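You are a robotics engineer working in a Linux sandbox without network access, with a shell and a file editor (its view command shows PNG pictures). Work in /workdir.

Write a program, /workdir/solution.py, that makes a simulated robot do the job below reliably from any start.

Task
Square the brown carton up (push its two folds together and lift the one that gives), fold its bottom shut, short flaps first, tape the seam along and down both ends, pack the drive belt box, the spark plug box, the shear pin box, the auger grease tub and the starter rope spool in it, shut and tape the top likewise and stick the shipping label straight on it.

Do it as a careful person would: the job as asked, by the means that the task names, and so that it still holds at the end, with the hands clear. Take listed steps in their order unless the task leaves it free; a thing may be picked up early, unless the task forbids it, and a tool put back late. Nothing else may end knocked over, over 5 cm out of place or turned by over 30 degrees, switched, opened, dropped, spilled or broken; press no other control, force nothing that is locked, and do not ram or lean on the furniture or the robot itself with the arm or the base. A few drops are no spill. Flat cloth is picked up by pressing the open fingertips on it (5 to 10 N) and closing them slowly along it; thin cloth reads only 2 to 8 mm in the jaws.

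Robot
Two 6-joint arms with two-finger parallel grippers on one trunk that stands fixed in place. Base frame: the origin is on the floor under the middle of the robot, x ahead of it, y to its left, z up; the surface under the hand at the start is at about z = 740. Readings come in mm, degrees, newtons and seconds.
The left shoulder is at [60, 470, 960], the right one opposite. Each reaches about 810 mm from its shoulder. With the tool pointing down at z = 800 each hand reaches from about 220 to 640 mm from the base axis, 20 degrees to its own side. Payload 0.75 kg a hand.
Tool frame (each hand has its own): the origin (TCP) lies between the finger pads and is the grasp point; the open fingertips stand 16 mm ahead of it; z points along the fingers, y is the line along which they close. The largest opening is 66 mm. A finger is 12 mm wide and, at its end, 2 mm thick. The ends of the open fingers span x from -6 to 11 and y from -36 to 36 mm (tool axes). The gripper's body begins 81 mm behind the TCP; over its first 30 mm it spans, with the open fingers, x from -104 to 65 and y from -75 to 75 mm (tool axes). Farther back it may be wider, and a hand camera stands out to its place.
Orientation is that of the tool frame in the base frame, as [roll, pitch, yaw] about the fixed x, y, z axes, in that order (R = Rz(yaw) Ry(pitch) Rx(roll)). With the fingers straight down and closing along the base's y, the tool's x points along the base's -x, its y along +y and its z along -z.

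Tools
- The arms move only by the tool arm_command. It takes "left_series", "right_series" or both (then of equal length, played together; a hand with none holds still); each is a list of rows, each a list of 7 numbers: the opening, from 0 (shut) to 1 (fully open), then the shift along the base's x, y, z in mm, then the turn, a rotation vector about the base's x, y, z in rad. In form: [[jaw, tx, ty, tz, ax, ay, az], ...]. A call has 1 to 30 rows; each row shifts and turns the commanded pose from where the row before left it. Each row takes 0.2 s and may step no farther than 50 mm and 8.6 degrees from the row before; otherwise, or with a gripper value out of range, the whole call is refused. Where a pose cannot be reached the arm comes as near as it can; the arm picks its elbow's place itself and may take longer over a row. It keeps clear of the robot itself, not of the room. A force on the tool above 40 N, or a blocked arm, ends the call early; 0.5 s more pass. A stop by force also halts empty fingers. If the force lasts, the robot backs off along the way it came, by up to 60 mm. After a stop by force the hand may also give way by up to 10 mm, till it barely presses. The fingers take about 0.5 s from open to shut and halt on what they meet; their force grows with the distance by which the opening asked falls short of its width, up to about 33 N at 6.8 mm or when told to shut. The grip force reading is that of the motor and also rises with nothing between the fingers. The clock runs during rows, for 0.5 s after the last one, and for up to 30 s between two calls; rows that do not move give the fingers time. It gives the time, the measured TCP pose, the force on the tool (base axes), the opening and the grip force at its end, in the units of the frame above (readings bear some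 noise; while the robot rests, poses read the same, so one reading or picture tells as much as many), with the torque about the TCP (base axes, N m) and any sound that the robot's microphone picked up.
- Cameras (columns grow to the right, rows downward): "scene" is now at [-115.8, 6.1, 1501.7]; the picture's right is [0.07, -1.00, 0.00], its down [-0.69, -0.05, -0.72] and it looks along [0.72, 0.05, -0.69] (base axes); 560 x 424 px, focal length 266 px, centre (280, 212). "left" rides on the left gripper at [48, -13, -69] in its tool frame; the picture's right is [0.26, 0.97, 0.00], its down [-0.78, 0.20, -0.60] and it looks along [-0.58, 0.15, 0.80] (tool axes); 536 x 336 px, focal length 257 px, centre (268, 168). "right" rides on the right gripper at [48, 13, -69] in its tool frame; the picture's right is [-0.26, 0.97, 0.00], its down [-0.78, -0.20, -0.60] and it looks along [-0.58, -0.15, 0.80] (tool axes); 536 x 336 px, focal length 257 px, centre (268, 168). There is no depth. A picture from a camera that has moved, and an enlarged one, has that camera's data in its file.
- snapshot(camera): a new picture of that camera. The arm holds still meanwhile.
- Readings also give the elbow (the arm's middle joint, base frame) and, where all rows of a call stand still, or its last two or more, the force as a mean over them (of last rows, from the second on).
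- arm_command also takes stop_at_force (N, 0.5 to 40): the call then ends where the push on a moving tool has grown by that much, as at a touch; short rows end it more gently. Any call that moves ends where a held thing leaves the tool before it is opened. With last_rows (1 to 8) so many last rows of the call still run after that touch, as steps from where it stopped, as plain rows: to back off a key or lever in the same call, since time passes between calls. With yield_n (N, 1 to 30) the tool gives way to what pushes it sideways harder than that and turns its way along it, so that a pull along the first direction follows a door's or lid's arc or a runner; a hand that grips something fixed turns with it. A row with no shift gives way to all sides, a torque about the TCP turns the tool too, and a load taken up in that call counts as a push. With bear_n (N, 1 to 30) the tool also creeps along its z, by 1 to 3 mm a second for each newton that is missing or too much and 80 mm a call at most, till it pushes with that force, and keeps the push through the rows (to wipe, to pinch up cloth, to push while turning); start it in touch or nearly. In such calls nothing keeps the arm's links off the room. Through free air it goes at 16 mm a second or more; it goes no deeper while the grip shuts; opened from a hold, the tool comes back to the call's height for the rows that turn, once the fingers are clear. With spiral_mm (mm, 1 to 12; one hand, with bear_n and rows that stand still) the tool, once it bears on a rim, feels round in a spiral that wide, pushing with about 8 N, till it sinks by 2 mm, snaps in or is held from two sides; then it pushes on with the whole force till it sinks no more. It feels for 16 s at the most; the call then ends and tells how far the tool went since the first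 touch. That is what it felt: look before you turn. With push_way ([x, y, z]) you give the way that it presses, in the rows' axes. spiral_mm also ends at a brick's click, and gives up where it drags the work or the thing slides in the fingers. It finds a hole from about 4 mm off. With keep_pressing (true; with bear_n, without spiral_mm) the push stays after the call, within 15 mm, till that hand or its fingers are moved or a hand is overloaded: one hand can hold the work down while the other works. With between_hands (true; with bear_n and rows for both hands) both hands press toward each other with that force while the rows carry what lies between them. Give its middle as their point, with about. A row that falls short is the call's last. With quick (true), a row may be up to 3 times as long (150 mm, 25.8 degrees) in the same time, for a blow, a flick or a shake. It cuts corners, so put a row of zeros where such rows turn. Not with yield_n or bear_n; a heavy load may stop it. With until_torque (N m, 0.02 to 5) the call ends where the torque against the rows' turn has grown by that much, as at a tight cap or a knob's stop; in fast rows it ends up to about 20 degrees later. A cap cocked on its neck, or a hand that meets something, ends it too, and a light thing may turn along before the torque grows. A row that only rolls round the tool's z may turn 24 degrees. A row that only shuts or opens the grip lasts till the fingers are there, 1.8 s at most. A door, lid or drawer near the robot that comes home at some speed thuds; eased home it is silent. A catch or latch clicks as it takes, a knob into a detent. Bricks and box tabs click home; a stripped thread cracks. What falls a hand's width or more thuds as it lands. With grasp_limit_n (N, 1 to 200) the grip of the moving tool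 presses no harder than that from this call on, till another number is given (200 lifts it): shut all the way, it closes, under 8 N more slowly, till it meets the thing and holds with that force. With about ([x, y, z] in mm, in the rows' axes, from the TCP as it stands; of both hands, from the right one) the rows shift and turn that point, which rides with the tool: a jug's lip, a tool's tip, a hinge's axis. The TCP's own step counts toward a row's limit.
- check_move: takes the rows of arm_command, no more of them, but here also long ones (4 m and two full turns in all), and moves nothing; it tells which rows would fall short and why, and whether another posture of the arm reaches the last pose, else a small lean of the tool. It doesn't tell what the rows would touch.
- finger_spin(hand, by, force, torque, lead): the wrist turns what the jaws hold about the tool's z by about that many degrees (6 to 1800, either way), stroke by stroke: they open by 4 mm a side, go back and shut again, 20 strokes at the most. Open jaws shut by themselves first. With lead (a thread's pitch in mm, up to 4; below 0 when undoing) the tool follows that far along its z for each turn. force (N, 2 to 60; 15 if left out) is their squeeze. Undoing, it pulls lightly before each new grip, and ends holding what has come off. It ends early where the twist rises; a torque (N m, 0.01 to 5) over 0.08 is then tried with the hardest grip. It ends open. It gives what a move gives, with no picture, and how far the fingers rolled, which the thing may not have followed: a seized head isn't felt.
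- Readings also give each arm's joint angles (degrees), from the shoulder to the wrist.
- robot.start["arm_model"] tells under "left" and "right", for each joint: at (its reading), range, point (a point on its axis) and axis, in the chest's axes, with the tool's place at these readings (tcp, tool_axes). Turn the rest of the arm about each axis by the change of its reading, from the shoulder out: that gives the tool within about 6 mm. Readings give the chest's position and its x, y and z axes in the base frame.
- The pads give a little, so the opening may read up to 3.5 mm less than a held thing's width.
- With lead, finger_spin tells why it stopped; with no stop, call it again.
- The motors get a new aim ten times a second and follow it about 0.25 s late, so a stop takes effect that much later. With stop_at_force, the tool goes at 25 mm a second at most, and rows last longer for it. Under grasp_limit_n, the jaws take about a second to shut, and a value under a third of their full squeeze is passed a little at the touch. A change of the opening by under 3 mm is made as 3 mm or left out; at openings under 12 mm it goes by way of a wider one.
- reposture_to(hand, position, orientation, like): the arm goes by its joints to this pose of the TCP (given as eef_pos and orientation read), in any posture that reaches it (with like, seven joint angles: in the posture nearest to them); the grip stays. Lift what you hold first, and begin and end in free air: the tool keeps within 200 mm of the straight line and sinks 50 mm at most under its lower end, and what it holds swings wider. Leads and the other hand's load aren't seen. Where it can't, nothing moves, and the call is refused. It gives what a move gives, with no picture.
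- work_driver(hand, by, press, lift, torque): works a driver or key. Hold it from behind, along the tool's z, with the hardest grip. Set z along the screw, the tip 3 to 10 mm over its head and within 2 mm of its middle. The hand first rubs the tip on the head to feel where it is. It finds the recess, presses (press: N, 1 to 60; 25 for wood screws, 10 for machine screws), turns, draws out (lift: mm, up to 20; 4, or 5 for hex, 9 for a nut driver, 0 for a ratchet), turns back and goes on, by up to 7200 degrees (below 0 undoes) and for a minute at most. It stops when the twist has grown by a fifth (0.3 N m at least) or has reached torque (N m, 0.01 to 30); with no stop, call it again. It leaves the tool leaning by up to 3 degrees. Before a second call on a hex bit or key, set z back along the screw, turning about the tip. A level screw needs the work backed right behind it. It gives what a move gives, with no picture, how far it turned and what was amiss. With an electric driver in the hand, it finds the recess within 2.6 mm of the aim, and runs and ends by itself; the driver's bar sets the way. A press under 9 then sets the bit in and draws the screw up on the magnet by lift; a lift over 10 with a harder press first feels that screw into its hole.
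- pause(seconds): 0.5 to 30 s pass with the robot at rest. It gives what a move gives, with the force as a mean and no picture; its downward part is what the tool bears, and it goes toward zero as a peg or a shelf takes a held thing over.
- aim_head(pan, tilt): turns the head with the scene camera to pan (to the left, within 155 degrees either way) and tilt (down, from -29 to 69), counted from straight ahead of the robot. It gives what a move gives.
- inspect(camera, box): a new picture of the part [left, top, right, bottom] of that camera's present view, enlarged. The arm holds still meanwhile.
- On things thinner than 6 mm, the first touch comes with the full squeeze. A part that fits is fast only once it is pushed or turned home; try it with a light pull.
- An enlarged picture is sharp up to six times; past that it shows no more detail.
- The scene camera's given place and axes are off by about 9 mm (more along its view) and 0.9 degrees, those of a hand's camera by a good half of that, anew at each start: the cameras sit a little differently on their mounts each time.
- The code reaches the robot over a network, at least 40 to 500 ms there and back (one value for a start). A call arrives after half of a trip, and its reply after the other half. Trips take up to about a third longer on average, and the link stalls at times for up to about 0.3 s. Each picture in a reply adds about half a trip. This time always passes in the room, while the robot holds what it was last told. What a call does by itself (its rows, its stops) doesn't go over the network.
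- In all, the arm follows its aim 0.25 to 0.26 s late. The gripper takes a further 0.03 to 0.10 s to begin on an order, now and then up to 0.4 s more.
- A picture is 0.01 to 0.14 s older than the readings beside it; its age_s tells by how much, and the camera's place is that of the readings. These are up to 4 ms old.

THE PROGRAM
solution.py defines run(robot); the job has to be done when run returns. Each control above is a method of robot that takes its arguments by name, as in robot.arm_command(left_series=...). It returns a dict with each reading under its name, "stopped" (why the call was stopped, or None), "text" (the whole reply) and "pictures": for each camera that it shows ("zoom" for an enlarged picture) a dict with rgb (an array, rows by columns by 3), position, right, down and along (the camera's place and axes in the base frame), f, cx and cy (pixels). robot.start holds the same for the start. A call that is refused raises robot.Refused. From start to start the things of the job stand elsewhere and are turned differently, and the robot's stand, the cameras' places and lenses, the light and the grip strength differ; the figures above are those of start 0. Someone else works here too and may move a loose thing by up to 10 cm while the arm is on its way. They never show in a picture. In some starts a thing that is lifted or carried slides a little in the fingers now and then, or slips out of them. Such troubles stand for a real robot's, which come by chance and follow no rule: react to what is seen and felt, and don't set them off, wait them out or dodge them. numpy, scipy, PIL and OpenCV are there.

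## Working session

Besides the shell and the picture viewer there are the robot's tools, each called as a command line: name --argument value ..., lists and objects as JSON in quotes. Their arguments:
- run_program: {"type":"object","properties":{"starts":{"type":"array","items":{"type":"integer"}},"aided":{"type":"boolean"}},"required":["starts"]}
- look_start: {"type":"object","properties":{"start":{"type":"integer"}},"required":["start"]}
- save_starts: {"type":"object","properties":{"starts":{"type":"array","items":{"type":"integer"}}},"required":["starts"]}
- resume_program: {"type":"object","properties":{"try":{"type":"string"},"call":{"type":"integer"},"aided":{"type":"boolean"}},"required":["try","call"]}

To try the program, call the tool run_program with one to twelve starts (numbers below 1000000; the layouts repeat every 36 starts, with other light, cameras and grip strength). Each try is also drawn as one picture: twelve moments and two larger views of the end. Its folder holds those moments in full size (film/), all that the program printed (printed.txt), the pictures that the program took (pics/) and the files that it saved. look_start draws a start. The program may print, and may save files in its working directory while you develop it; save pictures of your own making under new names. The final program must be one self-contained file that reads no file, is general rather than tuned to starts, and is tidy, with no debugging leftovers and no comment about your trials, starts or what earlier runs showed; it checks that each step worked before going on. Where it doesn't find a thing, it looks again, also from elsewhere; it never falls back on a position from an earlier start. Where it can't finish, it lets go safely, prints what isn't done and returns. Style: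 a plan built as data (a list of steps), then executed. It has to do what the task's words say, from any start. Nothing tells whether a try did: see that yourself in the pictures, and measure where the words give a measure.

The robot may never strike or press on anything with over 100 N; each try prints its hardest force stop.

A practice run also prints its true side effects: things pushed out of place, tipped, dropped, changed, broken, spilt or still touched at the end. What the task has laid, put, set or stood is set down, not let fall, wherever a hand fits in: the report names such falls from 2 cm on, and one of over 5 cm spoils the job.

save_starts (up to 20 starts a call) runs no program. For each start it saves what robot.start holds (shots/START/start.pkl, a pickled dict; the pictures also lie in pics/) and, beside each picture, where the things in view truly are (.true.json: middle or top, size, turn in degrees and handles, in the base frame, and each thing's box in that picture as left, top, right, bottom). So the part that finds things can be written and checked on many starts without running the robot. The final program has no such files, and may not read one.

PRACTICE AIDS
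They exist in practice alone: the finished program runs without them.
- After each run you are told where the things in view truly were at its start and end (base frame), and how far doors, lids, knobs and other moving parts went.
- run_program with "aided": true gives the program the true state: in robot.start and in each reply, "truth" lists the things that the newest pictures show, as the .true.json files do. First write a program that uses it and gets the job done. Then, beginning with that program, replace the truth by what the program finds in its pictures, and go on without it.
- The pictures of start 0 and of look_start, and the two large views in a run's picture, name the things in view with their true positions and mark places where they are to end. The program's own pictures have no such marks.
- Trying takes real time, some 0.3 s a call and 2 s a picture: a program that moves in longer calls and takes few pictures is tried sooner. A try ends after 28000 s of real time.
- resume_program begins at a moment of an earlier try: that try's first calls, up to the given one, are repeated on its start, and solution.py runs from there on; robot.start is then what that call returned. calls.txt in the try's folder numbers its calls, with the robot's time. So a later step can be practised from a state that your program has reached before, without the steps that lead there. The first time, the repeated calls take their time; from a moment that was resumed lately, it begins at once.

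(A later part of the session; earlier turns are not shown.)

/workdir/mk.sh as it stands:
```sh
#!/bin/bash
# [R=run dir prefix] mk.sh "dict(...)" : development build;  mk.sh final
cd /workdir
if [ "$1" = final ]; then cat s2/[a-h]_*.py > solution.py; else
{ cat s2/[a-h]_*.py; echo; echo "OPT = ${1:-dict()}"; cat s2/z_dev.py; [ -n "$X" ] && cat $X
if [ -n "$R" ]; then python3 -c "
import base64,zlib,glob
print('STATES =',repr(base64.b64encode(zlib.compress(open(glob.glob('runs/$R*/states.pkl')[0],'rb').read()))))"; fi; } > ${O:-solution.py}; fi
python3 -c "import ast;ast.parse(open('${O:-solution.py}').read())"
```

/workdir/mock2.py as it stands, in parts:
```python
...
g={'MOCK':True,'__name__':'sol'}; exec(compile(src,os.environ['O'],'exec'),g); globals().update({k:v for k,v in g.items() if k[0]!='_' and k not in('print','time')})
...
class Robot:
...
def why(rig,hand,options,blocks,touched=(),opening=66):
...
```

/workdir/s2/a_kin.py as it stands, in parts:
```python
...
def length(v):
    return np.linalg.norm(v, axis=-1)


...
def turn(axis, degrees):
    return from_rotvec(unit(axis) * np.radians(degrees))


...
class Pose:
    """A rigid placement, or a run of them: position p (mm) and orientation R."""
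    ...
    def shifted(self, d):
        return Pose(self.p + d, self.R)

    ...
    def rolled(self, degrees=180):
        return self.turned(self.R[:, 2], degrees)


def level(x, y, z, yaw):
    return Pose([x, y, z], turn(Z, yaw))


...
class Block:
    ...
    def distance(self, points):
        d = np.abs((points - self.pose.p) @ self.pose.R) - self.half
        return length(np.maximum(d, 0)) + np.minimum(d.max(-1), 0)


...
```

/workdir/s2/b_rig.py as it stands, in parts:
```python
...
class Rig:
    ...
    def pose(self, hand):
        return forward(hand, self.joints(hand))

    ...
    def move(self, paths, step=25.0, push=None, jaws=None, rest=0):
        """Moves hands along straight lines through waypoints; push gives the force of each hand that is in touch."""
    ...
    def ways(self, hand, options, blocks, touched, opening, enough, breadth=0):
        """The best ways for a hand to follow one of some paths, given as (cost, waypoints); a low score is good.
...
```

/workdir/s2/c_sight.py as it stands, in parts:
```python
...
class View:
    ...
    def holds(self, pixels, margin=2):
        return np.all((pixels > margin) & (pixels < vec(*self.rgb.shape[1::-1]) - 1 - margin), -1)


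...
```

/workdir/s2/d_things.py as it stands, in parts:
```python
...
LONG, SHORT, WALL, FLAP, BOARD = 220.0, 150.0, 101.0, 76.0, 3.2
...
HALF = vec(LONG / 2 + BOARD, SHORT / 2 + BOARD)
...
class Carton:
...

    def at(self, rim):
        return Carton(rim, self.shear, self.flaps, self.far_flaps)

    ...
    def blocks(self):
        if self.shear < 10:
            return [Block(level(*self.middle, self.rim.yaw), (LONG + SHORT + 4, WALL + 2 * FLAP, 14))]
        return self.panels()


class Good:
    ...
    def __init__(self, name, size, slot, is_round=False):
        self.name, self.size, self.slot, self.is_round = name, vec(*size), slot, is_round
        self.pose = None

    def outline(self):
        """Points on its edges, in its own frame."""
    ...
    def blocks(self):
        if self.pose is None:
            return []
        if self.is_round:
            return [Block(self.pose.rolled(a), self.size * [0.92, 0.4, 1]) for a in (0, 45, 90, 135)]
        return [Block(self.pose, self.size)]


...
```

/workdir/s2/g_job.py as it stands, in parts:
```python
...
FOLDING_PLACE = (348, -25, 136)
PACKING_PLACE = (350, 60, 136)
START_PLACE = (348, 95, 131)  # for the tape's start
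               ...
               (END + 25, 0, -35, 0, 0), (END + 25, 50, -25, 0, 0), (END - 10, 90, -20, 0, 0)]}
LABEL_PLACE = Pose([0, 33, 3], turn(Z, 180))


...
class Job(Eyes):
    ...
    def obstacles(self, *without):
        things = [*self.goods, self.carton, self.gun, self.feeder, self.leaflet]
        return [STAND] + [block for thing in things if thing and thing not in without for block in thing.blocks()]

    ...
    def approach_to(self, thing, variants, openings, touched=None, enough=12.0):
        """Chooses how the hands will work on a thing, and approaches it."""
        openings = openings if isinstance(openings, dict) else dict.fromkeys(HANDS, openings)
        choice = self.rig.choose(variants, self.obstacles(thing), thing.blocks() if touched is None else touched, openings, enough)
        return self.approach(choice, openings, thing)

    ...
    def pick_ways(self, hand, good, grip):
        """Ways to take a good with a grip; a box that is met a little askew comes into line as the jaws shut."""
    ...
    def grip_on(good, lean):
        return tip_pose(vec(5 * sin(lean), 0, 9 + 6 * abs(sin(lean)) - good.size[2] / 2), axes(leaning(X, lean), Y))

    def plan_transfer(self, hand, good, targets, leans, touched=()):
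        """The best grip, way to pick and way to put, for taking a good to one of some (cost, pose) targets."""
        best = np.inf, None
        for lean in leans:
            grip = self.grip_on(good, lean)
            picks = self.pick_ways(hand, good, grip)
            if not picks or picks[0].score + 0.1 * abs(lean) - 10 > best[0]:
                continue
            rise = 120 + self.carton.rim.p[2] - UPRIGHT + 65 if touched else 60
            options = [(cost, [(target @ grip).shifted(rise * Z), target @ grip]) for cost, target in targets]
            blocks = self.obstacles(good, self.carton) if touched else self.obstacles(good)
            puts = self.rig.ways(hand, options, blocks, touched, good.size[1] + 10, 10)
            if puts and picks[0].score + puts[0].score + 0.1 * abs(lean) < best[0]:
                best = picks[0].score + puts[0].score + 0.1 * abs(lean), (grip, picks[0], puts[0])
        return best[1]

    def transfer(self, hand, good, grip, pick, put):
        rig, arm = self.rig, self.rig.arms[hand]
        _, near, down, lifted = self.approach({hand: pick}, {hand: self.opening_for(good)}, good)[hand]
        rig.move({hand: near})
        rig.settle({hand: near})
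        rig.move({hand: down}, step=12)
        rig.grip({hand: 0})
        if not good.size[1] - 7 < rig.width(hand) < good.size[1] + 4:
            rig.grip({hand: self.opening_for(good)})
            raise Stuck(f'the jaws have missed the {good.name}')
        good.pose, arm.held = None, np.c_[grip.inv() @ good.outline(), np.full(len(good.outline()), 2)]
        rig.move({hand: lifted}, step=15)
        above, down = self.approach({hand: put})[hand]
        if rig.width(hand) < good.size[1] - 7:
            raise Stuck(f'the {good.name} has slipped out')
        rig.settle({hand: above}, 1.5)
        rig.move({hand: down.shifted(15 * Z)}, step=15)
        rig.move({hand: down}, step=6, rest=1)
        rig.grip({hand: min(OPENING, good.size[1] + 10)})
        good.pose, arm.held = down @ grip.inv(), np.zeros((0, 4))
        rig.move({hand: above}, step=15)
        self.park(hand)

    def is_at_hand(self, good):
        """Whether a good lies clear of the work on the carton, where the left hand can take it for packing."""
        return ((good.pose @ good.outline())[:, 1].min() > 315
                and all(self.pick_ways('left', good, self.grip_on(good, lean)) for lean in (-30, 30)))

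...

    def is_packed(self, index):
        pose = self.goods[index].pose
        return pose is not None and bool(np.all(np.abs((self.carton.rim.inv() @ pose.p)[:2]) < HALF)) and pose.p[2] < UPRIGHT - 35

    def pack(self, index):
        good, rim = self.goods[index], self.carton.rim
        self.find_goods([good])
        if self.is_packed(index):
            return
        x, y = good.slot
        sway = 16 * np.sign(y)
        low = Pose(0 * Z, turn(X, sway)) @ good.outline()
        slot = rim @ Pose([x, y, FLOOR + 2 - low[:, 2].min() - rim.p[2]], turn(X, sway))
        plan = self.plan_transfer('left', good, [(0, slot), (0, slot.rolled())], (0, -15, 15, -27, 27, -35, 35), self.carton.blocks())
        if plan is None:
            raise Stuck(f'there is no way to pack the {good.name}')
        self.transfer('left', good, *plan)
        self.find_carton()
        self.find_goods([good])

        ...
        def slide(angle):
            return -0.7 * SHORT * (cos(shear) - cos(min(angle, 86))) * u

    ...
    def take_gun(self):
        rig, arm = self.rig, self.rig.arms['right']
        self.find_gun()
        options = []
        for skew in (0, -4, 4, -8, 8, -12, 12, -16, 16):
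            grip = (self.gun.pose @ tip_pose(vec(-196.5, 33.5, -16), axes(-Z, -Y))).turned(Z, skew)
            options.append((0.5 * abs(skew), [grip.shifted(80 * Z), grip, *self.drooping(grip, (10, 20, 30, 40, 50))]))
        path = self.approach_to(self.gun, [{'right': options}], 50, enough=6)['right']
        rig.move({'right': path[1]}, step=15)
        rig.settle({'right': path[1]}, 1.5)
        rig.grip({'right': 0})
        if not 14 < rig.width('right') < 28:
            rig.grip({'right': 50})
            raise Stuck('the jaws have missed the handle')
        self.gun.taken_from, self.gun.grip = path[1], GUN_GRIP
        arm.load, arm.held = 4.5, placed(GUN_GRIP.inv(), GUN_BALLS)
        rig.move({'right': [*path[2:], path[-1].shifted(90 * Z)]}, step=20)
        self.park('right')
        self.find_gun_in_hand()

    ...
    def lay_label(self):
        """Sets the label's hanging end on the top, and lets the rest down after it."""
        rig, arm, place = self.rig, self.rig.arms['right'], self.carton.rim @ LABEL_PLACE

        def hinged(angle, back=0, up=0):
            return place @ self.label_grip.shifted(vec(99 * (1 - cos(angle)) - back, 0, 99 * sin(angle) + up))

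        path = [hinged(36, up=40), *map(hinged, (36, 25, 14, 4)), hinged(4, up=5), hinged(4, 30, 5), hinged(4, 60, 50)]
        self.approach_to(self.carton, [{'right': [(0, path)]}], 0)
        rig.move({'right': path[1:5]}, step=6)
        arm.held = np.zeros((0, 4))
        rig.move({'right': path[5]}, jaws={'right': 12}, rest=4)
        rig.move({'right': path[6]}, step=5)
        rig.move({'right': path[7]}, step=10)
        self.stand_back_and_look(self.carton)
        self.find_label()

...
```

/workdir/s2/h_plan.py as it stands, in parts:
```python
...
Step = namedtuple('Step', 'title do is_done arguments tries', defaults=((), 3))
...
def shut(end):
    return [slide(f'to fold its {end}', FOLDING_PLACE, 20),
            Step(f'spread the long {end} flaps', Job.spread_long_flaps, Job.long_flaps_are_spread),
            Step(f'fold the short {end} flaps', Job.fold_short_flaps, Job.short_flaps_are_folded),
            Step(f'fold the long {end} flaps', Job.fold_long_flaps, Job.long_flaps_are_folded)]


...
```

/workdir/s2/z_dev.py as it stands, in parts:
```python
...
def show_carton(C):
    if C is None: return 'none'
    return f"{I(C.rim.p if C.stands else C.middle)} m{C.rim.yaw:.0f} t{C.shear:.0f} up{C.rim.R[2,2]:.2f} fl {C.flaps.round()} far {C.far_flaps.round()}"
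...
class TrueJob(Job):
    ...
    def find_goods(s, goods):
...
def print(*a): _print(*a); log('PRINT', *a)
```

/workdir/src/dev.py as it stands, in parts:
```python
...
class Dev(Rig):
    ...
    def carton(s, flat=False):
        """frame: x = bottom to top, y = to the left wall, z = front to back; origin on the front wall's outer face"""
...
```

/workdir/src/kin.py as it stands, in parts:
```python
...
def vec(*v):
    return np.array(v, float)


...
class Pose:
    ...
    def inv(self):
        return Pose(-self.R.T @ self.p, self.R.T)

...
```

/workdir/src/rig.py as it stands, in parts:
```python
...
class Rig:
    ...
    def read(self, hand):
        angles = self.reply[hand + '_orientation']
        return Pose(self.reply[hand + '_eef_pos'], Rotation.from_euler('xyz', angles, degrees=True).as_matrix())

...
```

```bash
cd /workdir; cat s2/h_plan.py s2/z_dev.py; cat mock2.py
```

```text
# ---------------------------------------------------------------- the plan

Step = namedtuple('Step', 'title do is_done arguments tries', defaults=((), 3))


def slide(purpose, place, within):
    return Step(f'slide the carton into reach {purpose}', Job.slide_to, Job.is_at, (place, within), 5)


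def shut(end):
    return [slide(f'to fold its {end}', FOLDING_PLACE, 20),
            Step(f'spread the long {end} flaps', Job.spread_long_flaps, Job.long_flaps_are_spread),
            Step(f'fold the short {end} flaps', Job.fold_short_flaps, Job.short_flaps_are_folded),
            Step(f'fold the long {end} flaps', Job.fold_long_flaps, Job.long_flaps_are_folded)]


def tape(end):
    return [slide(f'to start taping its {end}', START_PLACE, 12),
            Step('take the tape gun', Job.take_gun, Job.holds_gun),
            Step(f'tape the {end} from one end', Job.tape, Job.is_taped, ('start',)),
            slide(f'to finish taping its {end}', FINISH_PLACE, 24),
            Step(f'tape the {end} to the other end', Job.tape, Job.is_taped, ('finish',)),
            Step('put the tape gun back', Job.put_gun_back, Job.has_left_gun)]


PLAN = [Step('look over the bench', Job.survey, Job.knows_the_bench),
        Step('make room for the carton', Job.put_a_good_aside, Job.goods_are_at_hand, tries=14),
        Step('draw the flat carton into reach', Job.drag_flat_carton, Job.lies_to_hand, tries=6),
        Step('square the carton up', Job.square_up, Job.is_squared),
        Step('stand it bottom up', Job.stand_up, Job.stands),
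        *shut('bottom'),
        *tape('bottom'),
        Step('turn the carton over', Job.turn_over, Job.is_upright),
        slide('to pack it', PACKING_PLACE, 24),
        Step('spread the long top flaps', Job.spread_long_flaps, Job.long_flaps_are_spread),
        *(Step(f'pack the {name}', Job.pack, Job.is_packed, (i,), 4) for i, (name, *_) in enumerate(GOODS)),
        *shut('top'),
        *tape('top'),
        Step('take the label', Job.take_label, Job.holds_label),
        Step('lay the label on the carton', Job.lay_label, Job.label_is_on),
        Step('press the label on', Job.press_label, Job.label_is_pressed)]


def carry_out(job, step):
    """Tries a step until its check holds; tells whether it does."""
    for _ in range(step.tries):
        if step.is_done(job, *step.arguments):
            return True
        try:
            step.do(job, *step.arguments)
        except Stuck as trouble:
            print(f'Trouble as I {step.title}: {trouble}.')
            job.recover()
    return step.is_done(job, *step.arguments)


def run(robot):
    job = Job(robot)
    for i, step in enumerate(PLAN):
        if not carry_out(job, step):
            print('Not done:', '; '.join(step.title for step in PLAN[i:]))
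            return
    print('The carton is packed, taped and labelled.')


# ================================================================ development harness
import pickle, time, base64, zlib, traceback
np.set_printoptions(precision=1, suppress=True, linewidth=220)
def log(*a):
    with open('log.txt', 'a') as f: _print(*a, file=f)
def I(v): return ' '.join('%d' % round(x) for x in v)
def freeze(o):
    if isinstance(o, (list, tuple)): return type(o)(freeze(v) for v in o)
    if isinstance(o, dict): return {k: freeze(v) for k, v in o.items()}
    if hasattr(o, '__dict__') and type(o).__name__ in globals(): return {'__class': type(o).__name__, **freeze(o.__dict__)}
    return o
def thaw(o):
    if isinstance(o, (list, tuple)): return type(o)(thaw(v) for v in o)
    if isinstance(o, dict):
        d = {k: thaw(v) for k, v in o.items() if k != '__class'}
        if '__class' not in o: return d
        x = object.__new__(globals()[o['__class']]); x.__dict__.update(d); return x
    return o
SIDE_NAMES = ('left', 'front', 'right', 'back')
def true_carton(V, old=None):
    """V: name -> truth entry"""
    V = {k[13:]: t for k, t in V.items() if k.startswith('brown carton')}
    t = V['left wall']['now'] if 'left wall' in V else V['right wall']['now'] if 'right wall' in V else 180 - V['back wall']['now'] if 'back wall' in V else None
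    if t is None: return None
    C = Carton(Pose(0 * Z), t, [np.nan] * 4, [np.nan] * 4); a, b = [], []
    for s, n in enumerate(SIDE_NAMES):
        k = '' if n == 'front' else n + ' wall'
        if k in V: a.append(C.wall(s) @ (-WALL / 2 * Z)); b.append(V[k]['centre'])
        for far, e in ((False, 'bottom'), (True, 'top')):
            f = V.get(f'{n} {e} flap')
            if f:
                (C.far_flaps if far else C.flaps)[s] = f['now']; F = C.flap(s, f['now'], far)
                a += [F.p, F @ (38 * Z), F @ (50 * X), F @ (-50 * X)]; b += [f['pivot'], f['centre'], vec(*f['pivot']) + 50 * unit(f['axis']), vec(*f['pivot']) - 50 * unit(f['axis'])]
    if len(a) < 4: return None
    a, b = np.array(a), np.array(b, float)
    R = Rotation.align_vectors(b - b.mean(0), a - a.mean(0))[0].as_matrix(); C.rim = Pose(b.mean(0) - R @ a.mean(0), R)
    if R[2, 2] < -0.8: C = C.from_other_end()
    if C.stands: C = C.facing_left()
    return C
def true_gun(g, s0=None):
    c, h = vec(*g['centre']), vec(*g['handles'][0])
    if s0 is None:
        R = turn(Z, g['yaw']); return Pose(c + R @ vec(141.5, -50.5, 0), R)
    d = unit(c - h); w = unit(np.cross(d, s0)); t = np.cross(w, d)
    R = np.column_stack([d, t, w]) @ turn(Z, -np.degrees(np.arctan2(17.4, 93)))
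    return Pose(c + R @ vec(141.5, -50.5, 0), R)
def show_carton(C):
    if C is None: return 'none'
    return f"{I(C.rim.p if C.stands else C.middle)} m{C.rim.yaw:.0f} t{C.shear:.0f} up{C.rim.R[2,2]:.2f} fl {C.flaps.round()} far {C.far_flaps.round()}"
class DevRig(Rig):
    def __init__(s, robot):
        Rig0.__init__(s, robot); s.n = OPT.get('call0', 0); s.T = {}; s.hist = []; s.shown = None; s.now = {}; s.tag = ''
    def call(s, name, **kw):
        r = Rig0.call(s, name, **kw); s.n += 1
        s.now = {t['name']: t for t in r.get('truth', [])}; s.T.update(s.now)
        s.hist.append((s.n, name, s.tag, {k: v for k, v in r.items() if k not in ('pictures', 'arm_model', 'text')}))
        if r.get('stopped') or 'out of reach' in r['text']: log('   !!', r['text'].split('\n')[0][:250], r.get('stopped'))
        return r
    def drive(s, tracks, push):
        heard = len(s.sounds)
        try: Rig0.drive(s, tracks, push)
        finally:
            o = f"  #{s.n}"
            for h, t in tracks.items():
                m = s.tip(h); o += f" |{h[0]} {I(m)} e {I(m - forward(h, t[-1]) @ (TIP * Z))} F {I(s.reply[h + '_contact_force'])} w{s.width(h):.0f}"
            if 'MOCK' not in globals():
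                try: w = show_carton(true_carton(s.now))
                except Exception: w = '?'
                if w != s.shown: o += ' || ' + w
                s.shown = w
            log(o, s.sounds[heard:])
Rig0, Rig = Rig, DevRig
class DevCameras(Cameras):
    taken = []
    def zoom(s, *a):
        v = Cameras0.zoom(s, *a); s.keep('scene', v); return v
    def whole(s):
        v = Cameras0.whole(s); s.keep('whole', v); return v
    def from_hand(s, h):
        v = Cameras0.from_hand(s, h); s.keep(h, v); return v
    def keep(s, cam, v):
        if 'MOCK' not in globals():
            s.taken.append(dict(cam=cam, n=s.rig.n, f=v.f, middle=v.middle, place=(v.place.p, v.place.R), given=(v.given.p, v.given.R), png=cv2.imencode('.png', v.rgb)[1], truth=s.rig.now))
Cameras0, Cameras = Cameras, DevCameras
def beliefs(job): return freeze({k: v for k, v in job.__dict__.items() if k not in ('rig', 'cameras')})
LOOKS = []
def recorded(method):
    def wrapper(s, *a):
        s.cameras.taken.clear(); t0 = time.process_time()
        args = [('good', s.goods.index(x)) if isinstance(x, Good) else [s.goods.index(g) for g in x] if isinstance(x, list) else ('thing', type(x).__name__) if isinstance(x, (Carton, Gun, Feeder)) else x for x in a]
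        rec = dict(kind=method.__name__, args=args, tag=s.rig.tag, before=beliefs(s), arms=freeze(s.rig.arms), reply={k: v for k, v in s.rig.reply.items() if k not in ('pictures', 'arm_model', 'text', 'truth')})
        try:
            rec['result'] = result = method(s, *a); return result
        finally:
            rec.update(views=list(s.cameras.taken), after=beliefs(s), T=dict(s.rig.T))
            if 'MOCK' not in globals():
                with open('looks.pkl', 'ab') as f: pickle.dump(rec, f)
    wrapper.__name__ = method.__name__
    return wrapper
class TrueJob(Job):
    def read_good(s, good):
        t = s.rig.now.get(good.name)
        if t:
            if t['tilt'] > 10: log('   tilted', t)
            good.pose = level(*t['centre'], t['yaw'])
        return t
    @recorded
    def find_everything(s):
        s.cameras.whole(); s.cameras.tiles(); s.cameras.zoom(vec(700, 30, 850), 260); s.rig.now = T = s.rig.T
        for good in s.goods: s.read_good(good)
        C = true_carton(T); s.carton = Carton.lying(C.middle, C.rim.yaw)
        s.gun = Gun(true_gun(T['red tape gun'])); g = T['shipping label']; s.feeder = Feeder(level(*g['centre'], g['yaw'] + 90))
        if 'leaflet' in T: g = T['leaflet']; s.leaflet = Leaflet(level(*g['centre'][:2], TABLE, g['yaw'] + 90) @ Pose(-96 * X))
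        log('   carton', show_carton(s.carton), 'leaflet', s.leaflet and I(s.leaflet.pose.p), 'gun', I(s.gun.pose.p), 'label', I(s.feeder.pose.p), [I([*g.pose.p[:2], g.pose.yaw]) for g in s.goods])
    @recorded
    def find_goods(s, goods):
        for good in goods:
            if 'MOCK' in globals(): continue
            if len(goods) == 1 and good.pose: s.cameras.zoom(good.pose.p, 110)
            else: s.rig.call('snapshot', camera='scene') if good is goods[0] else 0
            was = good.pose
            if not s.read_good(good):
                s.cameras.whole()
                if not s.read_good(good): log('   not seen', good.name)
            if was and length(was.p - good.pose.p) > 3: log('   good', good.name, I(was.p), '->', I(good.pose.p), 'yaw %d' % wrap(good.pose.yaw - was.yaw, 180))
    def read_carton(s):
        C = true_carton(s.rig.now)
        if C is None: log('   carton not seen'); return s.carton
        log('   carton', show_carton(C), '   expected', show_carton(s.carton)[:22])
        for a, b in ((C.flaps, s.carton.flaps), (C.far_flaps, s.carton.far_flaps)): a[np.isnan(a)] = b[np.isnan(a)]
        if C.stands: C.rim = level(*C.rim.p[:2], ON_FLAPS if C.rim.p[2] > 880 else UPRIGHT, C.rim.yaw)
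        return C
    @recorded
    def find_carton(s):
        s.cameras.zoom(s.carton.middle, 180)
        if 'MOCK' not in globals(): s.carton = s.read_carton()
    @recorded
    def has_moved(s, thing, hand):
        if 'MOCK' in globals(): return False
        if thing is s.carton:
            s.cameras.zoom(s.carton.middle, 180); C = true_carton(s.rig.now)
            moved = C is not None and length((C.middle - s.carton.middle)[:2]) > 6
        else:
            s.cameras.from_hand(hand); now = s.rig.now
            s.cameras.zoom(thing.pose @ (-130 * X * (thing is s.gun)), 110 + 60 * (thing is s.gun)); now = {**now, **s.rig.now}
            t = now.get(thing.name if isinstance(thing, Good) else 'red tape gun' if thing is s.gun else 'shipping label')
            moved = t is not None and length((true_gun(t).p if thing is s.gun else vec(*t['centre'])) - thing.pose.p) > 5
        if moved: log('   MOVED', type(thing).__name__)
        return moved
    @recorded
    def find_gun(s):
        s.cameras.zoom(s.gun.pose @ (-140 * X), 170)
        if 'red tape gun' in s.rig.now and 'MOCK' not in globals():
            g = s.rig.now['red tape gun']; s.gun.pose = true_gun(g); log('   gun', g['centre'], g['yaw'], g['tilt'])
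    @recorded
    def find_gun_in_hand(s):
        if 'MOCK' in globals(): return
        s.cameras.from_hand('right'); P = s.rig.pose('right'); s.cameras.zoom(P @ s.gun.grip.inv() @ (-120 * X), 170)
        s.gun.grip = true_gun(s.rig.T['red tape gun'], -P.R[:, 1]).inv() @ P
        s.rig.arms['right'].held = placed(s.gun.grip.inv(), GUN_BALLS)
        log('   grip', s.gun.grip.p, 'droop %.0f' % np.degrees(np.arcsin(s.gun.grip.R[0, 2])))
    @recorded
    def find_tape(s, part):
        s.cameras.zoom(s.carton.rim.p, 130); s.done.add(part)
    @recorded
    def find_feeder(s):
        s.cameras.zoom(s.feeder.pose.p, 110)
        g = s.rig.now.get('shipping label')
        if g: s.feeder = Feeder(level(*g['centre'], g['yaw'] + 90))
    @recorded
    def label_is_in_hand(s):
        s.cameras.from_hand('right'); s.cameras.zoom(s.feeder.pose.p + 40 * Z, 130); log('   label', s.rig.T.get('shipping label')); return True
    @recorded
    def find_label(s):
        s.cameras.zoom(s.carton.rim.p, 130); g = s.rig.now.get('shipping label')
        if 'MOCK' in globals(): s.label = LABEL_PLACE; return
        s.label = s.carton.rim.inv() @ level(*g['centre'], g['yaw'] + 90); log('   label', s.label.p, '%.1f' % s.label.yaw, g['tilt'], g['foot_top_z'])
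def run(robot):
    job = TrueJob(robot) if OPT.get('aided', True) else DevJob(robot); first = 0; states = {}; t0 = time.time()
    if 'STATES' in globals():
        S = pickle.loads(zlib.decompress(base64.b64decode(STATES))); t = min(S, key=lambda t: abs(t - robot.start['clock']))
        first, job.rig.n, b, arms, job.cameras.scene_error, job.rig.T, scene = S[t]; job.__dict__.update(thaw(b)); job.rig.arms = thaw(arms); log('resumed', t, robot.start['clock'])
        first = [p.title for p in PLAN].index(first[0], max(0, first[1] - 4)); states = {k: v for k, v in S.items() if k < t}
        job.cameras.scene = thaw(scene); job.cameras.scene.rgb = np.zeros((424, 560, 3), np.uint8)
    try:
        for i, step in list(enumerate(PLAN))[first:]:
            if step.title == OPT.get('until'): break
            job.rig.tag = step.title; log(f"== {i} {step.title} #{job.rig.n} t{job.rig.reply['clock']:.0f} real {time.time() - t0:.0f}")
            scene = job.cameras.scene and {k: v for k, v in freeze(job.cameras.scene).items() if k != 'rgb'}
            states[job.rig.reply['clock']] = ((step.title, i), job.rig.n, beliefs(job), freeze(job.rig.arms), job.cameras.scene_error, dict(job.rig.T), scene)
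            if not carry_out(job, step): print('NOT DONE', step.title); log('NOT DONE'); break
        else: print('ALL DONE')
    except Exception:
        e = traceback.format_exc(); log(e); print('CRASH in', job.rig.tag, e[-300:])
    finally:
        pickle.dump(states, open('states.pkl', 'wb')); pickle.dump(job.rig.hist, open('hist.pkl', 'wb')); log(f"end #{job.rig.n} t{job.rig.reply['clock']:.0f} real {time.time() - t0:.0f}")
_print = print
def print(*a): _print(*a); log('PRINT', *a)
"""kinematic dry run: python3 mock2.py starts..."""
import sys,pickle,os,time,subprocess
import numpy as np
from lay import layout
os.environ['O']='/tmp/mock_%d.py'%os.getpid(); subprocess.run(['./mk.sh',os.environ.get('OPT','dict()')]); src=open(os.environ['O']).read()
g={'MOCK':True,'__name__':'sol'}; exec(compile(src,os.environ['O'],'exec'),g); globals().update({k:v for k,v in g.items() if k[0]!='_' and k not in('print','time')})
g['COMPLIANCE'][:]=0; g['FRICTION'][:]=0
g['PLAN'][:]=[p._replace(tries=p.tries if p.tries>5 else 2 if p.tries==5 else 1) for p in g['PLAN']]
import warnings; warnings.simplefilter('ignore')
def cal(s): s.whole()
g['Cameras0'].calibrate=cal
def full_layout(k):
    T=layout(k); rng=np.random.default_rng(k)
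    if os.path.exists(f'/workdir/truth/{k}.pkl'): return pickle.load(open(f'/workdir/truth/{k}.pkl','rb'))
    t=T['brown carton inside']; y=np.radians(t['yaw']); c=vec(t['top'][0]-45*np.sin(y),t['top'][1]+45*np.cos(y),0)
    C=Carton.lying(c-75*heading(t['yaw']+180),t['yaw']+180)
    T={n:t for n,t in T.items() if 'carton' not in n}
    T['brown carton left wall']=dict(name='brown carton left wall',centre=C.wall(0)@(-50.5*Z),now=2)
    for s,n in enumerate(SIDE_NAMES):
        F=C.flap(s,0); T[f'brown carton {n} bottom flap']=dict(name=f'brown carton {n} bottom flap',now=0,pivot=F.p,centre=F@(38*Z),axis=F.R[:,0])
    if 'red tape gun' not in T:
        L=vec(*T['shipping label']['centre']); y=min(-430,L[1]-150) if L[0]<620 else -440
        T['red tape gun']=dict(name='red tape gun',centre=[375,y,769],yaw=rng.uniform(-6,10),handles=[[0,0,0]])
    T.setdefault('leaflet',dict(name='leaflet',centre=[765,30,873],yaw=-90))
    for n,size,*_ in GOODS: T.setdefault(n,dict(name=n,centre=[300,540,740+size[2]/2],yaw=0,tilt=0))
    return T
class Robot:
    class Refused(Exception): pass
    def __init__(s,k):
        s.start=pickle.load(open(f'/workdir/shots/{k}/start.pkl','rb')); s.T=list(full_layout(k).values())
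        s.q={h:np.delete(s.start[h+'_joint angles'],2) for h in HANDS}; s.w={h:66 for h in HANDS}; s.t=0
        s.pics=s.start['pictures']; s.start.update(s.reply())
    def reply(s,**k):
        r=dict(clock=s.t,text='',stopped=None,truth=s.T,pictures={})
        f=sys._getframe(); want=0
        while f:
            n=f.f_code.co_name
            if n=='transfer': want=f.f_locals['good'].size[1]-2
            if n=='take_gun': want=20
            if n=='stand_up': want=2
            f=f.f_back
        for h in HANDS:
            P=forward(h,s.q[h])
            r.update({h+'_eef_pos':list(P.p),h+'_orientation':list(Rotation.from_matrix(P.R).as_euler('xyz',degrees=True)),h+'_joint angles':list(np.insert(s.q[h],2,0)),h+'_contact_force':[0,0,0],h+'_width':max(want,s.w[h]),h+'_finger_force':0})
        r.update(k); return r
    def arm_command(s,**k):
        hs=[h for h in HANDS if h+'_series' in k]; n=len(k[hs[0]+'_series']); assert 0<n<=30
        for h in hs:
            P=forward(h,s.q[h])
            for r in k[h+'_series']:
                assert np.linalg.norm(r[1:4])<=50 and np.linalg.norm(r[4:])<=.1501
                P=Pose(P.p+r[1:4],from_rotvec(r[4:])@P.R); s.q[h]=s.q[h]+wrap(inverse(h,P,np.sign(s.q[h][4]))-s.q[h]); s.w[h]=66*r[0]
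        s.t+=.8+.2*n; return s.reply()
    def reposture_to(s,hand,position,orientation,like):
        s.q[hand]=np.delete(like,2); s.t+=3; return s.reply()
    def pause(s,seconds): s.t+=seconds; return s.reply()
    def snapshot(s,camera): return s.reply(pictures={camera:s.pics[camera]})
    def inspect(s,camera,box): return s.reply(pictures={'zoom':s.pics[camera]})
    def aim_head(s,**k): return s.reply()
def why(rig,hand,options,blocks,touched=(),opening=66):
    best=None
    for cost,path in options:
        for bend in (1,-1):
            track=follow(hand,subdivide({hand:path},30,12)[hand],bend); f,b=rig.balls(hand,track,opening)
            sl=np.minimum(track-JOINT_LOW,JOINT_HIGH-track); i,j=np.unravel_index(sl.argmin(),sl.shape)
            parts={f'q{j}@{i}/{len(track)}':sl.min()-1,'sing':(bend*track[:,4]).min()-12,'fing':clearance(f,blocks).min(),'bench':clearance(b,[BENCH]).min(),'body':clearance(b,blocks).min(),'touched':clearance(b,list(touched)).min(),'shoulder':clearance(b[:,:-8],[SHOULDERS[hand]]).min()}
            k=min(parts,key=parts.get)
            if best is None or parts[k]>best[0]: best=round(float(parts[k]),1),k,cost,bend
    return best
choose=g['Rig0'].choose
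def noted(s,*a,**k):
    try: c=choose(s,*a,**k)
    except Stuck:
        log('   why',sorted([[why(s,h,o,a[1],a[2],a[3][h])[:2] for h,o in v.items()] for v in a[0]],key=lambda r:-min(r)[0])[:3])
        raise
    log('   choice',{h:(round(w.margin),round(w.score),I(w.postures[0])) for h,w in c.items()}); return c
g['Rig0'].choose=noted
if __name__=='__main__':
  for k in sys.argv[1:]:
    os.chdir('/workdir'); r=Robot(int(k)); os.makedirs(f'/tmp/mock/{k}',exist_ok=True); os.chdir(f'/tmp/mock/{k}'); open('log.txt','w').close(); t=time.time()
    print('--',k,flush=True); g['run'](r); print('   sim',round(r.t),'real',round(time.time()-t),flush=True)
```

```bash
cd /workdir; python3 - <<'E'
import re
p='s2/g_job.py'; s=open(p).read()
s=s.replace("PACKING_PLACE = (350, 60, 136)","PACKING_PLACE = (345, 8, 136)")
s=s.replace("(0, -15, 15, -27, 27, -35, 35), self.carton.blocks())","(0, -8, 8, -15, 15, -21, 21, -27, 27), self.carton.blocks())")
s=s.replace("for lean in (-30, 30)))","for lean in (-21, 0)))")
open(p,'w').write(s)
p='s2/h_plan.py'; s=open(p).read()
s=s.replace("""    return [slide(f'to fold its {end}', FOLDING_PLACE, 20),
            Step(f'spread""","""    return [slide(f'to fold its {end}', place, 16),
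            Step(f'spread""").replace("def shut(end):","def shut(end, place):").replace("*shut('bottom')","*shut('bottom', FOLDING_PLACE)").replace("*shut('top')","*shut('top', PACKING_PLACE)").replace("PACKING_PLACE, 24)","PACKING_PLACE, 14)")
open(p,'w').write(s)
E
export OMP_NUM_THREADS=1; python3 mock2.py 22; grep -v '^  #' /tmp/mock/22/log.txt | cut -c1-200
```

```text
-- 22
Trouble as I pack the auger grease tub: there is no way to pack the auger grease tub.
NOT DONE pack the auger grease tub
   sim 630 real 11
== 0 look over the bench #0 t0 real 0
   carton 370 -5 746 m90 t2 up0.00 fl [0. 0. 0. 0.] far [0. 0. 0. 0.] leaflet 669 30 740 gun 516 -481 769 label 515 -275 815 ['562 139 -174', '374 417 113', '587 270 -155', '540 34 -16', '289 379 -103
== 1 make room for the carton #13 t5 real 0
== 2 draw the flat carton into reach #47 t79 real 3
   choice {'left': (12, -10, '50 31 98 15 41 39'), 'right': (12, -10, '49 30 100 15 40 38')}
== 3 square the carton up #56 t100 real 5
   choice {'left': (12, -11, '23 20 123 44 34 -13'), 'right': (12, -11, '41 27 105 25 37 22')}
== 4 stand it bottom up #80 t143 real 5
   choice {'right': (12, -10, '89 13 126 -108 54 61')}
== 5 slide the carton into reach to fold its bottom #90 t167 real 5
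== 6 spread the long bottom flaps #90 t167 real 5
   choice {'left': (12, -9, '47 38 42 24 89 93'), 'right': (12, -11, '62 10 86 -8 60 -162')}
== 7 fold the short bottom flaps #96 t192 real 6
   choice {'left': (5, -3, '66 3 94 -4 69 -165'), 'right': (11, -10, '34 35 45 15 100 89')}
== 8 fold the long bottom flaps #105 t222 real 6
   choice {'left': (12, -10, '30 50 30 46 103 -7'), 'right': (12, -10, '75 -15 126 -42 36 -36')}
== 9 slide the carton into reach to start taping its bottom #111 t244 real 6
   choice {'left': (12, -11, '36 8 123 65 38 77'), 'right': (12, -11, '25 10 120 61 48 72')}
== 10 take the tape gun #119 t269 real 7
   choice {'right': (5, 1, '5 -2 137 0 45 -167')}
== 11 tape the bottom from one end #125 t287 real 7
   choice {'left': (10, -9, '54 -6 110 -4 45 7'), 'right': (10, -9, '15 35 61 61 68 -23')}
== 12 slide the carton into reach to finish taping its bottom #144 t331 real 7
   choice {'left': (12, -3, '8 9 131 71 63 45')}
== 13 tape the bottom to the other end #150 t348 real 8
   choice {'left': (10, -9, '40 22 84 47 42 -67'), 'right': (10, -9, '37 24 41 18 80 -26')}
== 14 put the tape gun back #174 t405 real 8
== 15 turn the carton over #181 t425 real 8
   choice {'left': (10, -8, '58 10 140 -2 -38 1'), 'right': (12, -9, '14 42 68 -133 -89 65')}
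== 16 slide the carton into reach to pack it #210 t492 real 8
   choice {'left': (12, -11, '38 30 66 0 84 13')}
== 17 spread the long top flaps #218 t508 real 9
   choice {'left': (12, -11, '45 34 63 25 84 88'), 'right': (12, -10, '62 17 91 -9 49 -160')}
== 18 pack the drive belt box #224 t533 real 9
== 19 pack the spark plug box #237 t566 real 9
== 20 pack the shear pin box #253 t604 real 10
== 21 pack the auger grease tub #265 t630 real 10
PRINT Trouble as I pack the auger grease tub: there is no way to pack the auger grease tub.
PRINT NOT DONE pack the auger grease tub
NOT DONE
end #266 t630 real 11
```

```bash
cd /workdir; cat scanp.py sc1.py; cat > dbgp.py <<'E'
import sys,os
import mock2
from mock2 import *
J=g['Job']; pt=J.plan_transfer
def noted(s,hand,good,targets,leans,touched=()):
    r=pt(s,hand,good,targets,leans,touched)
    if touched:
        print(good.name, I(good.pose.p), show_carton(s.carton), r and (r[1].margin,r[2].margin))
        if r is None:
          for lean in leans:
            grip=s.grip_on(good,lean); picks=s.pick_ways(hand,good,grip)
            options=[(cost,[(t@grip).shifted(185*Z),t@grip]) for cost,t in targets]
            print(lean,picks and picks[0].margin,why(s.rig,hand,options,s.obstacles(good,s.carton),touched,good.size[1]+10))
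    return r
J.plan_transfer=noted
for k in sys.argv[1:]:
    os.chdir('/workdir'); r=Robot(int(k)); os.makedirs(f'/tmp/mock/{k}',exist_ok=True); os.chdir(f'/tmp/mock/{k}'); open('log.txt','w').close(); g['run'](r)
E
export OMP_NUM_THREADS=1; python3 dbgp.py 22
```

```text
"""planner scans"""
import sys,os
sys.argv=sys.argv[:1]+sys.argv[1:]
from mock2 import *
os.makedirs('/tmp/mock/s',exist_ok=True)
def why(rig,hand,options,blocks,touched=(),opening=66):
    best=None
    for cost,path in options:
        for bend in (1,-1):
            track=follow(hand,subdivide({hand:path},30,12)[hand],bend); f,b=rig.balls(hand,track,opening)
            sl=np.minimum(track-JOINT_LOW,JOINT_HIGH-track); i,j=np.unravel_index(sl.argmin(),sl.shape)
            parts={f'q{j}@{i}/{len(track)}':sl.min()-1,'sing':(bend*track[:,4]).min()-12,'fing':clearance(f,blocks).min(),'bench':clearance(b,[BENCH]).min(),'body':clearance(b,blocks).min(),'touched':clearance(b,list(touched)).min(),'shoulder':clearance(b[:,:-8],[SHOULDERS[hand]]).min()}
            k=min(parts,key=parts.get)
            if best is None or parts[k]>best[0]: best=parts[k],k,cost,bend
    return best
class Halt(Exception): pass
def setup(k=22):
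    os.chdir('/workdir'); r=Robot(k); os.chdir('/tmp/mock/s'); job=TrueJob(r); job.survey(); job.has_moved=lambda *a:False
    for good in job.goods: good.pose=None
    return job
def probe(job,f,*a,skip=0):
    """margins of the first choose (after skipping some)"""
    out=[]
    def fake(variants,blocks,touched=(),opening=66,enough=12):
        res=[{h:why(job.rig,h,o,blocks,touched,opening[h]) for h,o in v.items()} for v in variants]
        out.append(max(res,key=lambda r:min(v[0] for v in r.values())))
        if len(out)>skip: raise Halt
        return g['Rig0'].choose(job.rig,variants,blocks,touched,opening,enough)
    job.rig.choose=fake
    try: f(*a)
    except Halt: pass
    except Stuck as e: out.append({'x':(-99,str(e),0,0)})
    del job.rig.choose
    return ' '.join(f"{h[0]}:{v[0]:.0f}({v[1]},c{v[2]:.0f}{'' if v[3]>0 else ',-'})" for r in out for h,v in r.items())
from scanp import *
os.chdir('/workdir'); r=Robot(22); os.chdir('/tmp/mock/s'); job=TrueJob(r); job.survey(); goods=job.goods; job.goods=[]
for place in ((350,60,136),(338,20,136),(345,20,136),(345,0,136),(348,-25,136)):
    job.carton=Carton(level(*place[:2],UPRIGHT,place[2]),90,[0,-17,0,-17],[90]*4); rim=job.carton.rim; print(place)
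    for good in goods:
        x,y=good.slot; sway=16*np.sign(y); low=Pose(0*Z,turn(X,sway))@good.outline(); slot=rim@Pose([x,y,FLOOR+2-low[:,2].min()-rim.p[2]],turn(X,sway)); o=[]
        for lean in (0,-15,15,-27,27,-35,35):
            G=job.grip_on(good,lean)
            b=why(job.rig,'left',[(0,[(t@G).shifted(185*Z),t@G]) for t in (slot,slot.rolled())],job.obstacles(job.carton),job.carton.blocks(),good.size[1]+10); o.append(f'{lean}:{b[0]:.0f}{b[1][:2]}')
        print('  ',good.name[:8],' '.join(o))
drive belt box 510 440 754 345 8 844 m136 t98 up1.00 fl [  0. -17.   0. -17.] far [90. 90. 90. 90.] (10, np.float64(7.5678158702178))
spark plug box 374 417 752 345 8 844 m136 t98 up1.00 fl [  0. -17.   0. -17.] far [90. 90. 90. 90.] (10, np.float64(3.214782919518637))
shear pin box 450 540 755 345 8 844 m136 t98 up1.00 fl [  0. -17.   0. -17.] far [90. 90. 90. 90.] (10, np.float64(6.041414376383045))
auger grease tub 330 540 759 345 8 844 m136 t98 up1.00 fl [  0. -17.   0. -17.] far [90. 90. 90. 90.] None
0 10 (-0.7, 'fing', 0, 1)
-8 10 (-0.2, 'fing', 0, 1)
8 10 (-0.2, 'fing', 0, -1)
-15 10 (-7.0, 'q2@0/8', 0, 1)
15 10 (-1.6, 'fing', 0, 1)
-21 10 (-3.4, 'touched', 0, -1)
21 10 (-5.2, 'touched', 0, 1)
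-27 10 (-10.4, 'q1@7/8', 0, 1)
27 10 (-10.4, 'q1@7/8', 0, 1)
Trouble as I pack the auger grease tub: there is no way to pack the auger grease tub.
NOT DONE pack the auger grease tub
```

```bash
cd /workdir; python3 - <<'E'
p='s2/g_job.py'; s=open(p).read()
old=s[s.index("    def plan_transfer("):s.index("    def transfer(")]
new='''    def plan_transfer(self, hand, good, targets, leans, rise=60, touched=()):
        """The best grip, way to pick and way to put, for taking a good to one of some (cost, pose) targets."""
        best = np.inf, None
        blocks, touched = self.obstacles(good, *touched), [block for thing in touched for block in thing.blocks()]
        for lean in leans:
            grip = self.grip_on(good, lean)
            picks = self.pick_ways(hand, good, grip)
            if not picks or picks[0].score + 0.1 * abs(lean) - 10 > best[0]:
                continue
            options = [(cost, [(target @ grip).shifted(rise * Z), target @ grip]) for cost, target in targets]
            puts = self.rig.ways(hand, options, blocks, touched, good.size[1] + 10, 10)
            if puts and picks[0].score + puts[0].score + 0.1 * abs(lean) < best[0]:
                best = picks[0].score + puts[0].score + 0.1 * abs(lean), (grip, picks[0], puts[0])
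        return best[1]

'''
s=s.replace(old,new)
s=s.replace("""        plan = self.plan_transfer('left', good, [(0, slot), (0, slot.rolled())], (0, -8, 8, -15, 15, -21, 21, -27, 27), self.carton.blocks())
""","""        packed = [other for i, other in enumerate(self.goods) if self.is_packed(i)]
        plan = self.plan_transfer('left', good, [(0, slot), (0, slot.rolled())], (0, -8, 8, -15, 15, -21, 21, -27, 27),
                                  185, [self.carton, *packed])
""")
open(p,'w').write(s)
E
export OMP_NUM_THREADS=1; python3 mock2.py 22; grep -v '^  #' /tmp/mock/22/log.txt | cut -c1-200 | sed -n '/== 18/,$p'
```

```text
-- 22
Trouble as I tape the top to the other end: the hands cannot get there.
NOT DONE tape the top to the other end
   sim 834 real 14
== 18 pack the drive belt box #224 t533 real 8
== 19 pack the spark plug box #237 t566 real 8
== 20 pack the shear pin box #253 t604 real 8
== 21 pack the auger grease tub #265 t630 real 9
== 22 pack the starter rope spool #277 t657 real 10
== 23 slide the carton into reach to fold its top #289 t682 real 11
== 24 spread the long top flaps #289 t682 real 11
== 25 fold the short top flaps #289 t682 real 11
   choice {'left': (11, -10, '69 3 109 -10 57 -143'), 'right': (11, -9, '38 48 36 15 100 76')}
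== 26 fold the long top flaps #296 t710 real 12
   choice {'left': (12, -11, '27 42 59 43 94 -20'), 'right': (11, -8, '76 -2 129 -64 31 -13')}
== 27 slide the carton into reach to start taping its top #302 t732 real 12
   choice {'left': (12, -11, '30 10 134 79 38 54'), 'right': (9, -7, '27 20 118 68 43 63')}
== 28 take the tape gun #310 t756 real 13
   choice {'right': (5, 1, '5 -2 137 0 45 -167')}
== 29 tape the top from one end #316 t774 real 13
   choice {'left': (10, -7, '54 4 110 -2 46 6'), 'right': (10, -9, '15 39 69 65 63 -34')}
== 30 slide the carton into reach to finish taping its top #335 t818 real 13
   choice {'left': (8, 1, '25 4 129 31 43 89')}
== 31 tape the top to the other end #341 t834 real 13
   why [[(25.0, 'sing'), (-0.3, 'fing')]]
PRINT Trouble as I tape the top to the other end: the hands cannot get there.
PRINT NOT DONE tape the top to the other end
NOT DONE
end #342 t834 real 14
```

```bash
cd /workdir; python3 - <<'E'
p='mock2.py'; s=open(p).read()
s=s.replace("""            k=min(parts,key=parts.get)
""","""            k=min(parts,key=parts.get)
            if k in('fing','body','touched') and (best is None or parts[k]>best[0]):
                bl=list(touched) if k=='touched' else blocks; B=f if k=='fing' else b
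                D=np.array([x.distance(B[...,:3])-B[...,3] for x in bl]); a,i,j=np.unravel_index(D.argmin(),D.shape)
                parts[k+f' block[{I(bl[a].pose.p)}] step {i}/{len(track)} ball {j}/{B.shape[1]} [{I(B[i,j])}]']=parts.pop(k); k=min(parts,key=parts.get)
""")
open(p,'w').write(s)
E
export OMP_NUM_THREADS=1; python3 mock2.py 22; grep -v '^  #' /tmp/mock/22/log.txt | cut -c1-300 | grep why; grep -B12 '== 31' /tmp/mock/22/log.txt | cut -c1-200
```

```text
-- 22
Trouble as I tape the top to the other end: the hands cannot get there.
NOT DONE tape the top to the other end
   sim 834 real 13
   why [[(25.0, 'sing'), (-0.3, 'fing block[310 -4 775] step 23/34 ball 51/53 [285 5 806 12]')]]
  #329 |r 446 13 1060 e 0 0 0 F 0 0 0 w0 
  #330 |r 498 -48 1070 e 0 0 0 F 0 0 0 w0 
  #331 |r 356 -444 1024 e 0 0 0 F 0 0 0 w0 
  #332 |l 318 129 929 e 0 0 0 F 0 0 0 w66 
  #333 |l 356 444 1024 e 0 0 0 F 0 0 0 w66 
== 30 slide the carton into reach to finish taping its top #335 t818 real 12
   choice {'left': (8, 1, '25 4 129 31 43 89')}
  #336 |l 327 262 849 e 0 0 0 F 0 0 0 w66 
  #337 |l 325 232 799 e 0 0 0 F 0 0 0 w66 
  #338 |l 324 30 799 e 0 0 0 F 0 0 0 w66 
  #339 |l 305 82 849 e 0 0 0 F 0 0 0 w66 
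  #340 |l 356 444 1024 e 0 0 0 F 0 0 0 w66 
== 31 tape the top to the other end #341 t834 real 12
```

```bash
cd /workdir; python3 - <<'E'
p='s2/g_job.py'; s=open(p).read()
old=s[s.index("    def is_packed("):s.index("        x, y = good.slot")]
new='''    def is_packed(self, index):
        return self.goods[index].packed

    def pack(self, index):
        good, rim = self.goods[index], self.carton.rim
        self.find_goods([good])
        if good.packed:
            return
'''
s=s.replace(old,new)
s=s.replace("""        packed = [other for i, other in enumerate(self.goods) if self.is_packed(i)]
        plan = self.plan_transfer('left', good, [(0, slot), (0, slot.rolled())], (0, -8, 8, -15, 15, -21, 21, -27, 27),
                                  185, [self.carton, *packed])
""","""        plan = self.plan_transfer('left', good, [(0, slot), (0, slot.rolled())], (0, -8, 8, -15, 15, -21, 21, -27, 27), self.carton)
""")
s=s.replace("""leans, rise=60, touched=()):""","""leans, into=None):""")
s=s.replace("""        blocks, touched = self.obstacles(good, *touched), [block for thing in touched for block in thing.blocks()]
""","""        blocks, touched, rise = self.obstacles(good, into), into.blocks() if into else [], 185 if into else 60
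""")
open(p,'w').write(s)
p='s2/d_things.py'; s=open(p).read()
s=s.replace("""        self.pose = None

    def outline""","""        self.pose, self.packed = None, False

    def outline""").replace("""        if self.pose is None:
            return []
        if self.is_round""","""        if self.pose is None or self.packed:
            return []
        if self.is_round""")
s=s.replace("""    def at(self, rim):""","""    def holds(self, point):
        x, y, z = self.rim.inv() @ point
        return self.stands and abs(x) < HALF[0] and abs(y) < HALF[1] and -WALL < z < -30

    def at(self, rim):""")
open(p,'w').write(s)
p='s2/z_dev.py'; s=open(p).read()
s=s.replace("""            if 'MOCK' in globals(): continue
""","""            if 'MOCK' in globals(): good.packed = s.carton.holds(good.pose.p); continue
""").replace("""            if was and length(was.p""","""            good.packed = bool(good.pose and s.carton.holds(good.pose.p))
            if was and length(was.p""")
open(p,'w').write(s)
E
export OMP_NUM_THREADS=1; python3 mock2.py 22; grep -v '^  #' /tmp/mock/22/log.txt | cut -c1-200 | sed -n '/== 31/,$p'
```

```text
-- 22
Trouble as I lay the label on the carton: the hands cannot get there.
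NOT DONE lay the label on the carton
   sim 931 real 11
== 31 tape the top to the other end #341 t834 real 10
   choice {'left': (10, -9, '40 27 91 59 35 -82'), 'right': (3, 2, '31 24 57 28 70 -34')}
== 32 put the tape gun back #365 t891 real 10
== 33 take the label #372 t911 real 10
   choice {'right': (12, -10, '49 20 141 -123 58 73')}
   label {'name': 'shipping label', 'centre': [515.0, -275.0, 815.0], 'size': [76.0, 114.0, 0.0], 'yaw': -90.0, 'tilt': 0, 'foot_top_z': [814.0, 816.0]}
== 34 lay the label on the carton #381 t926 real 10
   why [[(-17.6, 'body block[-93 0 740] step 7/10 ball 22/48 [197 -21 834 10]')]]
PRINT Trouble as I lay the label on the carton: the hands cannot get there.
PRINT NOT DONE lay the label on the carton
NOT DONE
end #384 t931 real 11
```

```bash
cd /workdir; python3 - <<'E'
p='s2/g_job.py'; s=open(p).read()
s=s.replace("LABEL_PLACE = Pose([0, 33, 3], turn(Z, 180))\n","LABEL_PLACES = [(0, level(0, -30, 3, 180)), (0, level(0, 30, 3, 180)), (8, level(0, 0, 3, -90))]  # with their costs\n")
old=s[s.index("        rig, arm, place = self.rig, self.rig.arms['right'], self.carton.rim @ LABEL_PLACE"):s.index("        rig.move({'right': path[1:5]}, step=6)")]
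new='''        rig, arm = self.rig, self.rig.arms['right']

        def hinged(angle, back=0, up=0):
            return self.label_grip.shifted(vec(99 * (1 - cos(angle)) - back, 0, 99 * sin(angle) + up))

        stroke = [hinged(36, up=40), *map(hinged, (36, 25, 14, 4)), hinged(4, up=5), hinged(4, 30, 5), hinged(4, 60, 50)]
        options = [(cost, [self.carton.rim @ place @ pose for pose in stroke]) for cost, place in LABEL_PLACES]
        path = self.approach_to(self.carton, [{'right': options}], 0)['right']
'''
s=s.replace(old,new)
open(p,'w').write(s)
p='s2/z_dev.py'; s=open(p).read()
s=s.replace("s.label = LABEL_PLACE;","s.label = LABEL_PLACES[0][1];")
open(p,'w').write(s)
E
export OMP_NUM_THREADS=1; python3 mock2.py 22; grep -v '^  #' /tmp/mock/22/log.txt | cut -c1-200 | sed -n '/== 33/,$p'; ./mk.sh "dict(until='tape the bottom from one end')"
```

```text
-- 22
ALL DONE
   sim 987 real 12
== 33 take the label #372 t911 real 12
   choice {'right': (12, -10, '49 20 141 -123 58 73')}
   label {'name': 'shipping label', 'centre': [515.0, -275.0, 815.0], 'size': [76.0, 114.0, 0.0], 'yaw': -90.0, 'tilt': 0, 'foot_top_z': [814.0, 816.0]}
== 34 lay the label on the carton #381 t926 real 12
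   choice {'right': (12, -2, '41 11 128 137 35 119')}
== 35 press the label on #391 t956 real 12
   choice {'right': (12, -11, '52 45 47 0 87 77')}
PRINT ALL DONE
end #411 t987 real 12
```

```bash
cd /workdir; ./mk.sh "dict()"
```

```text
(no output)
```

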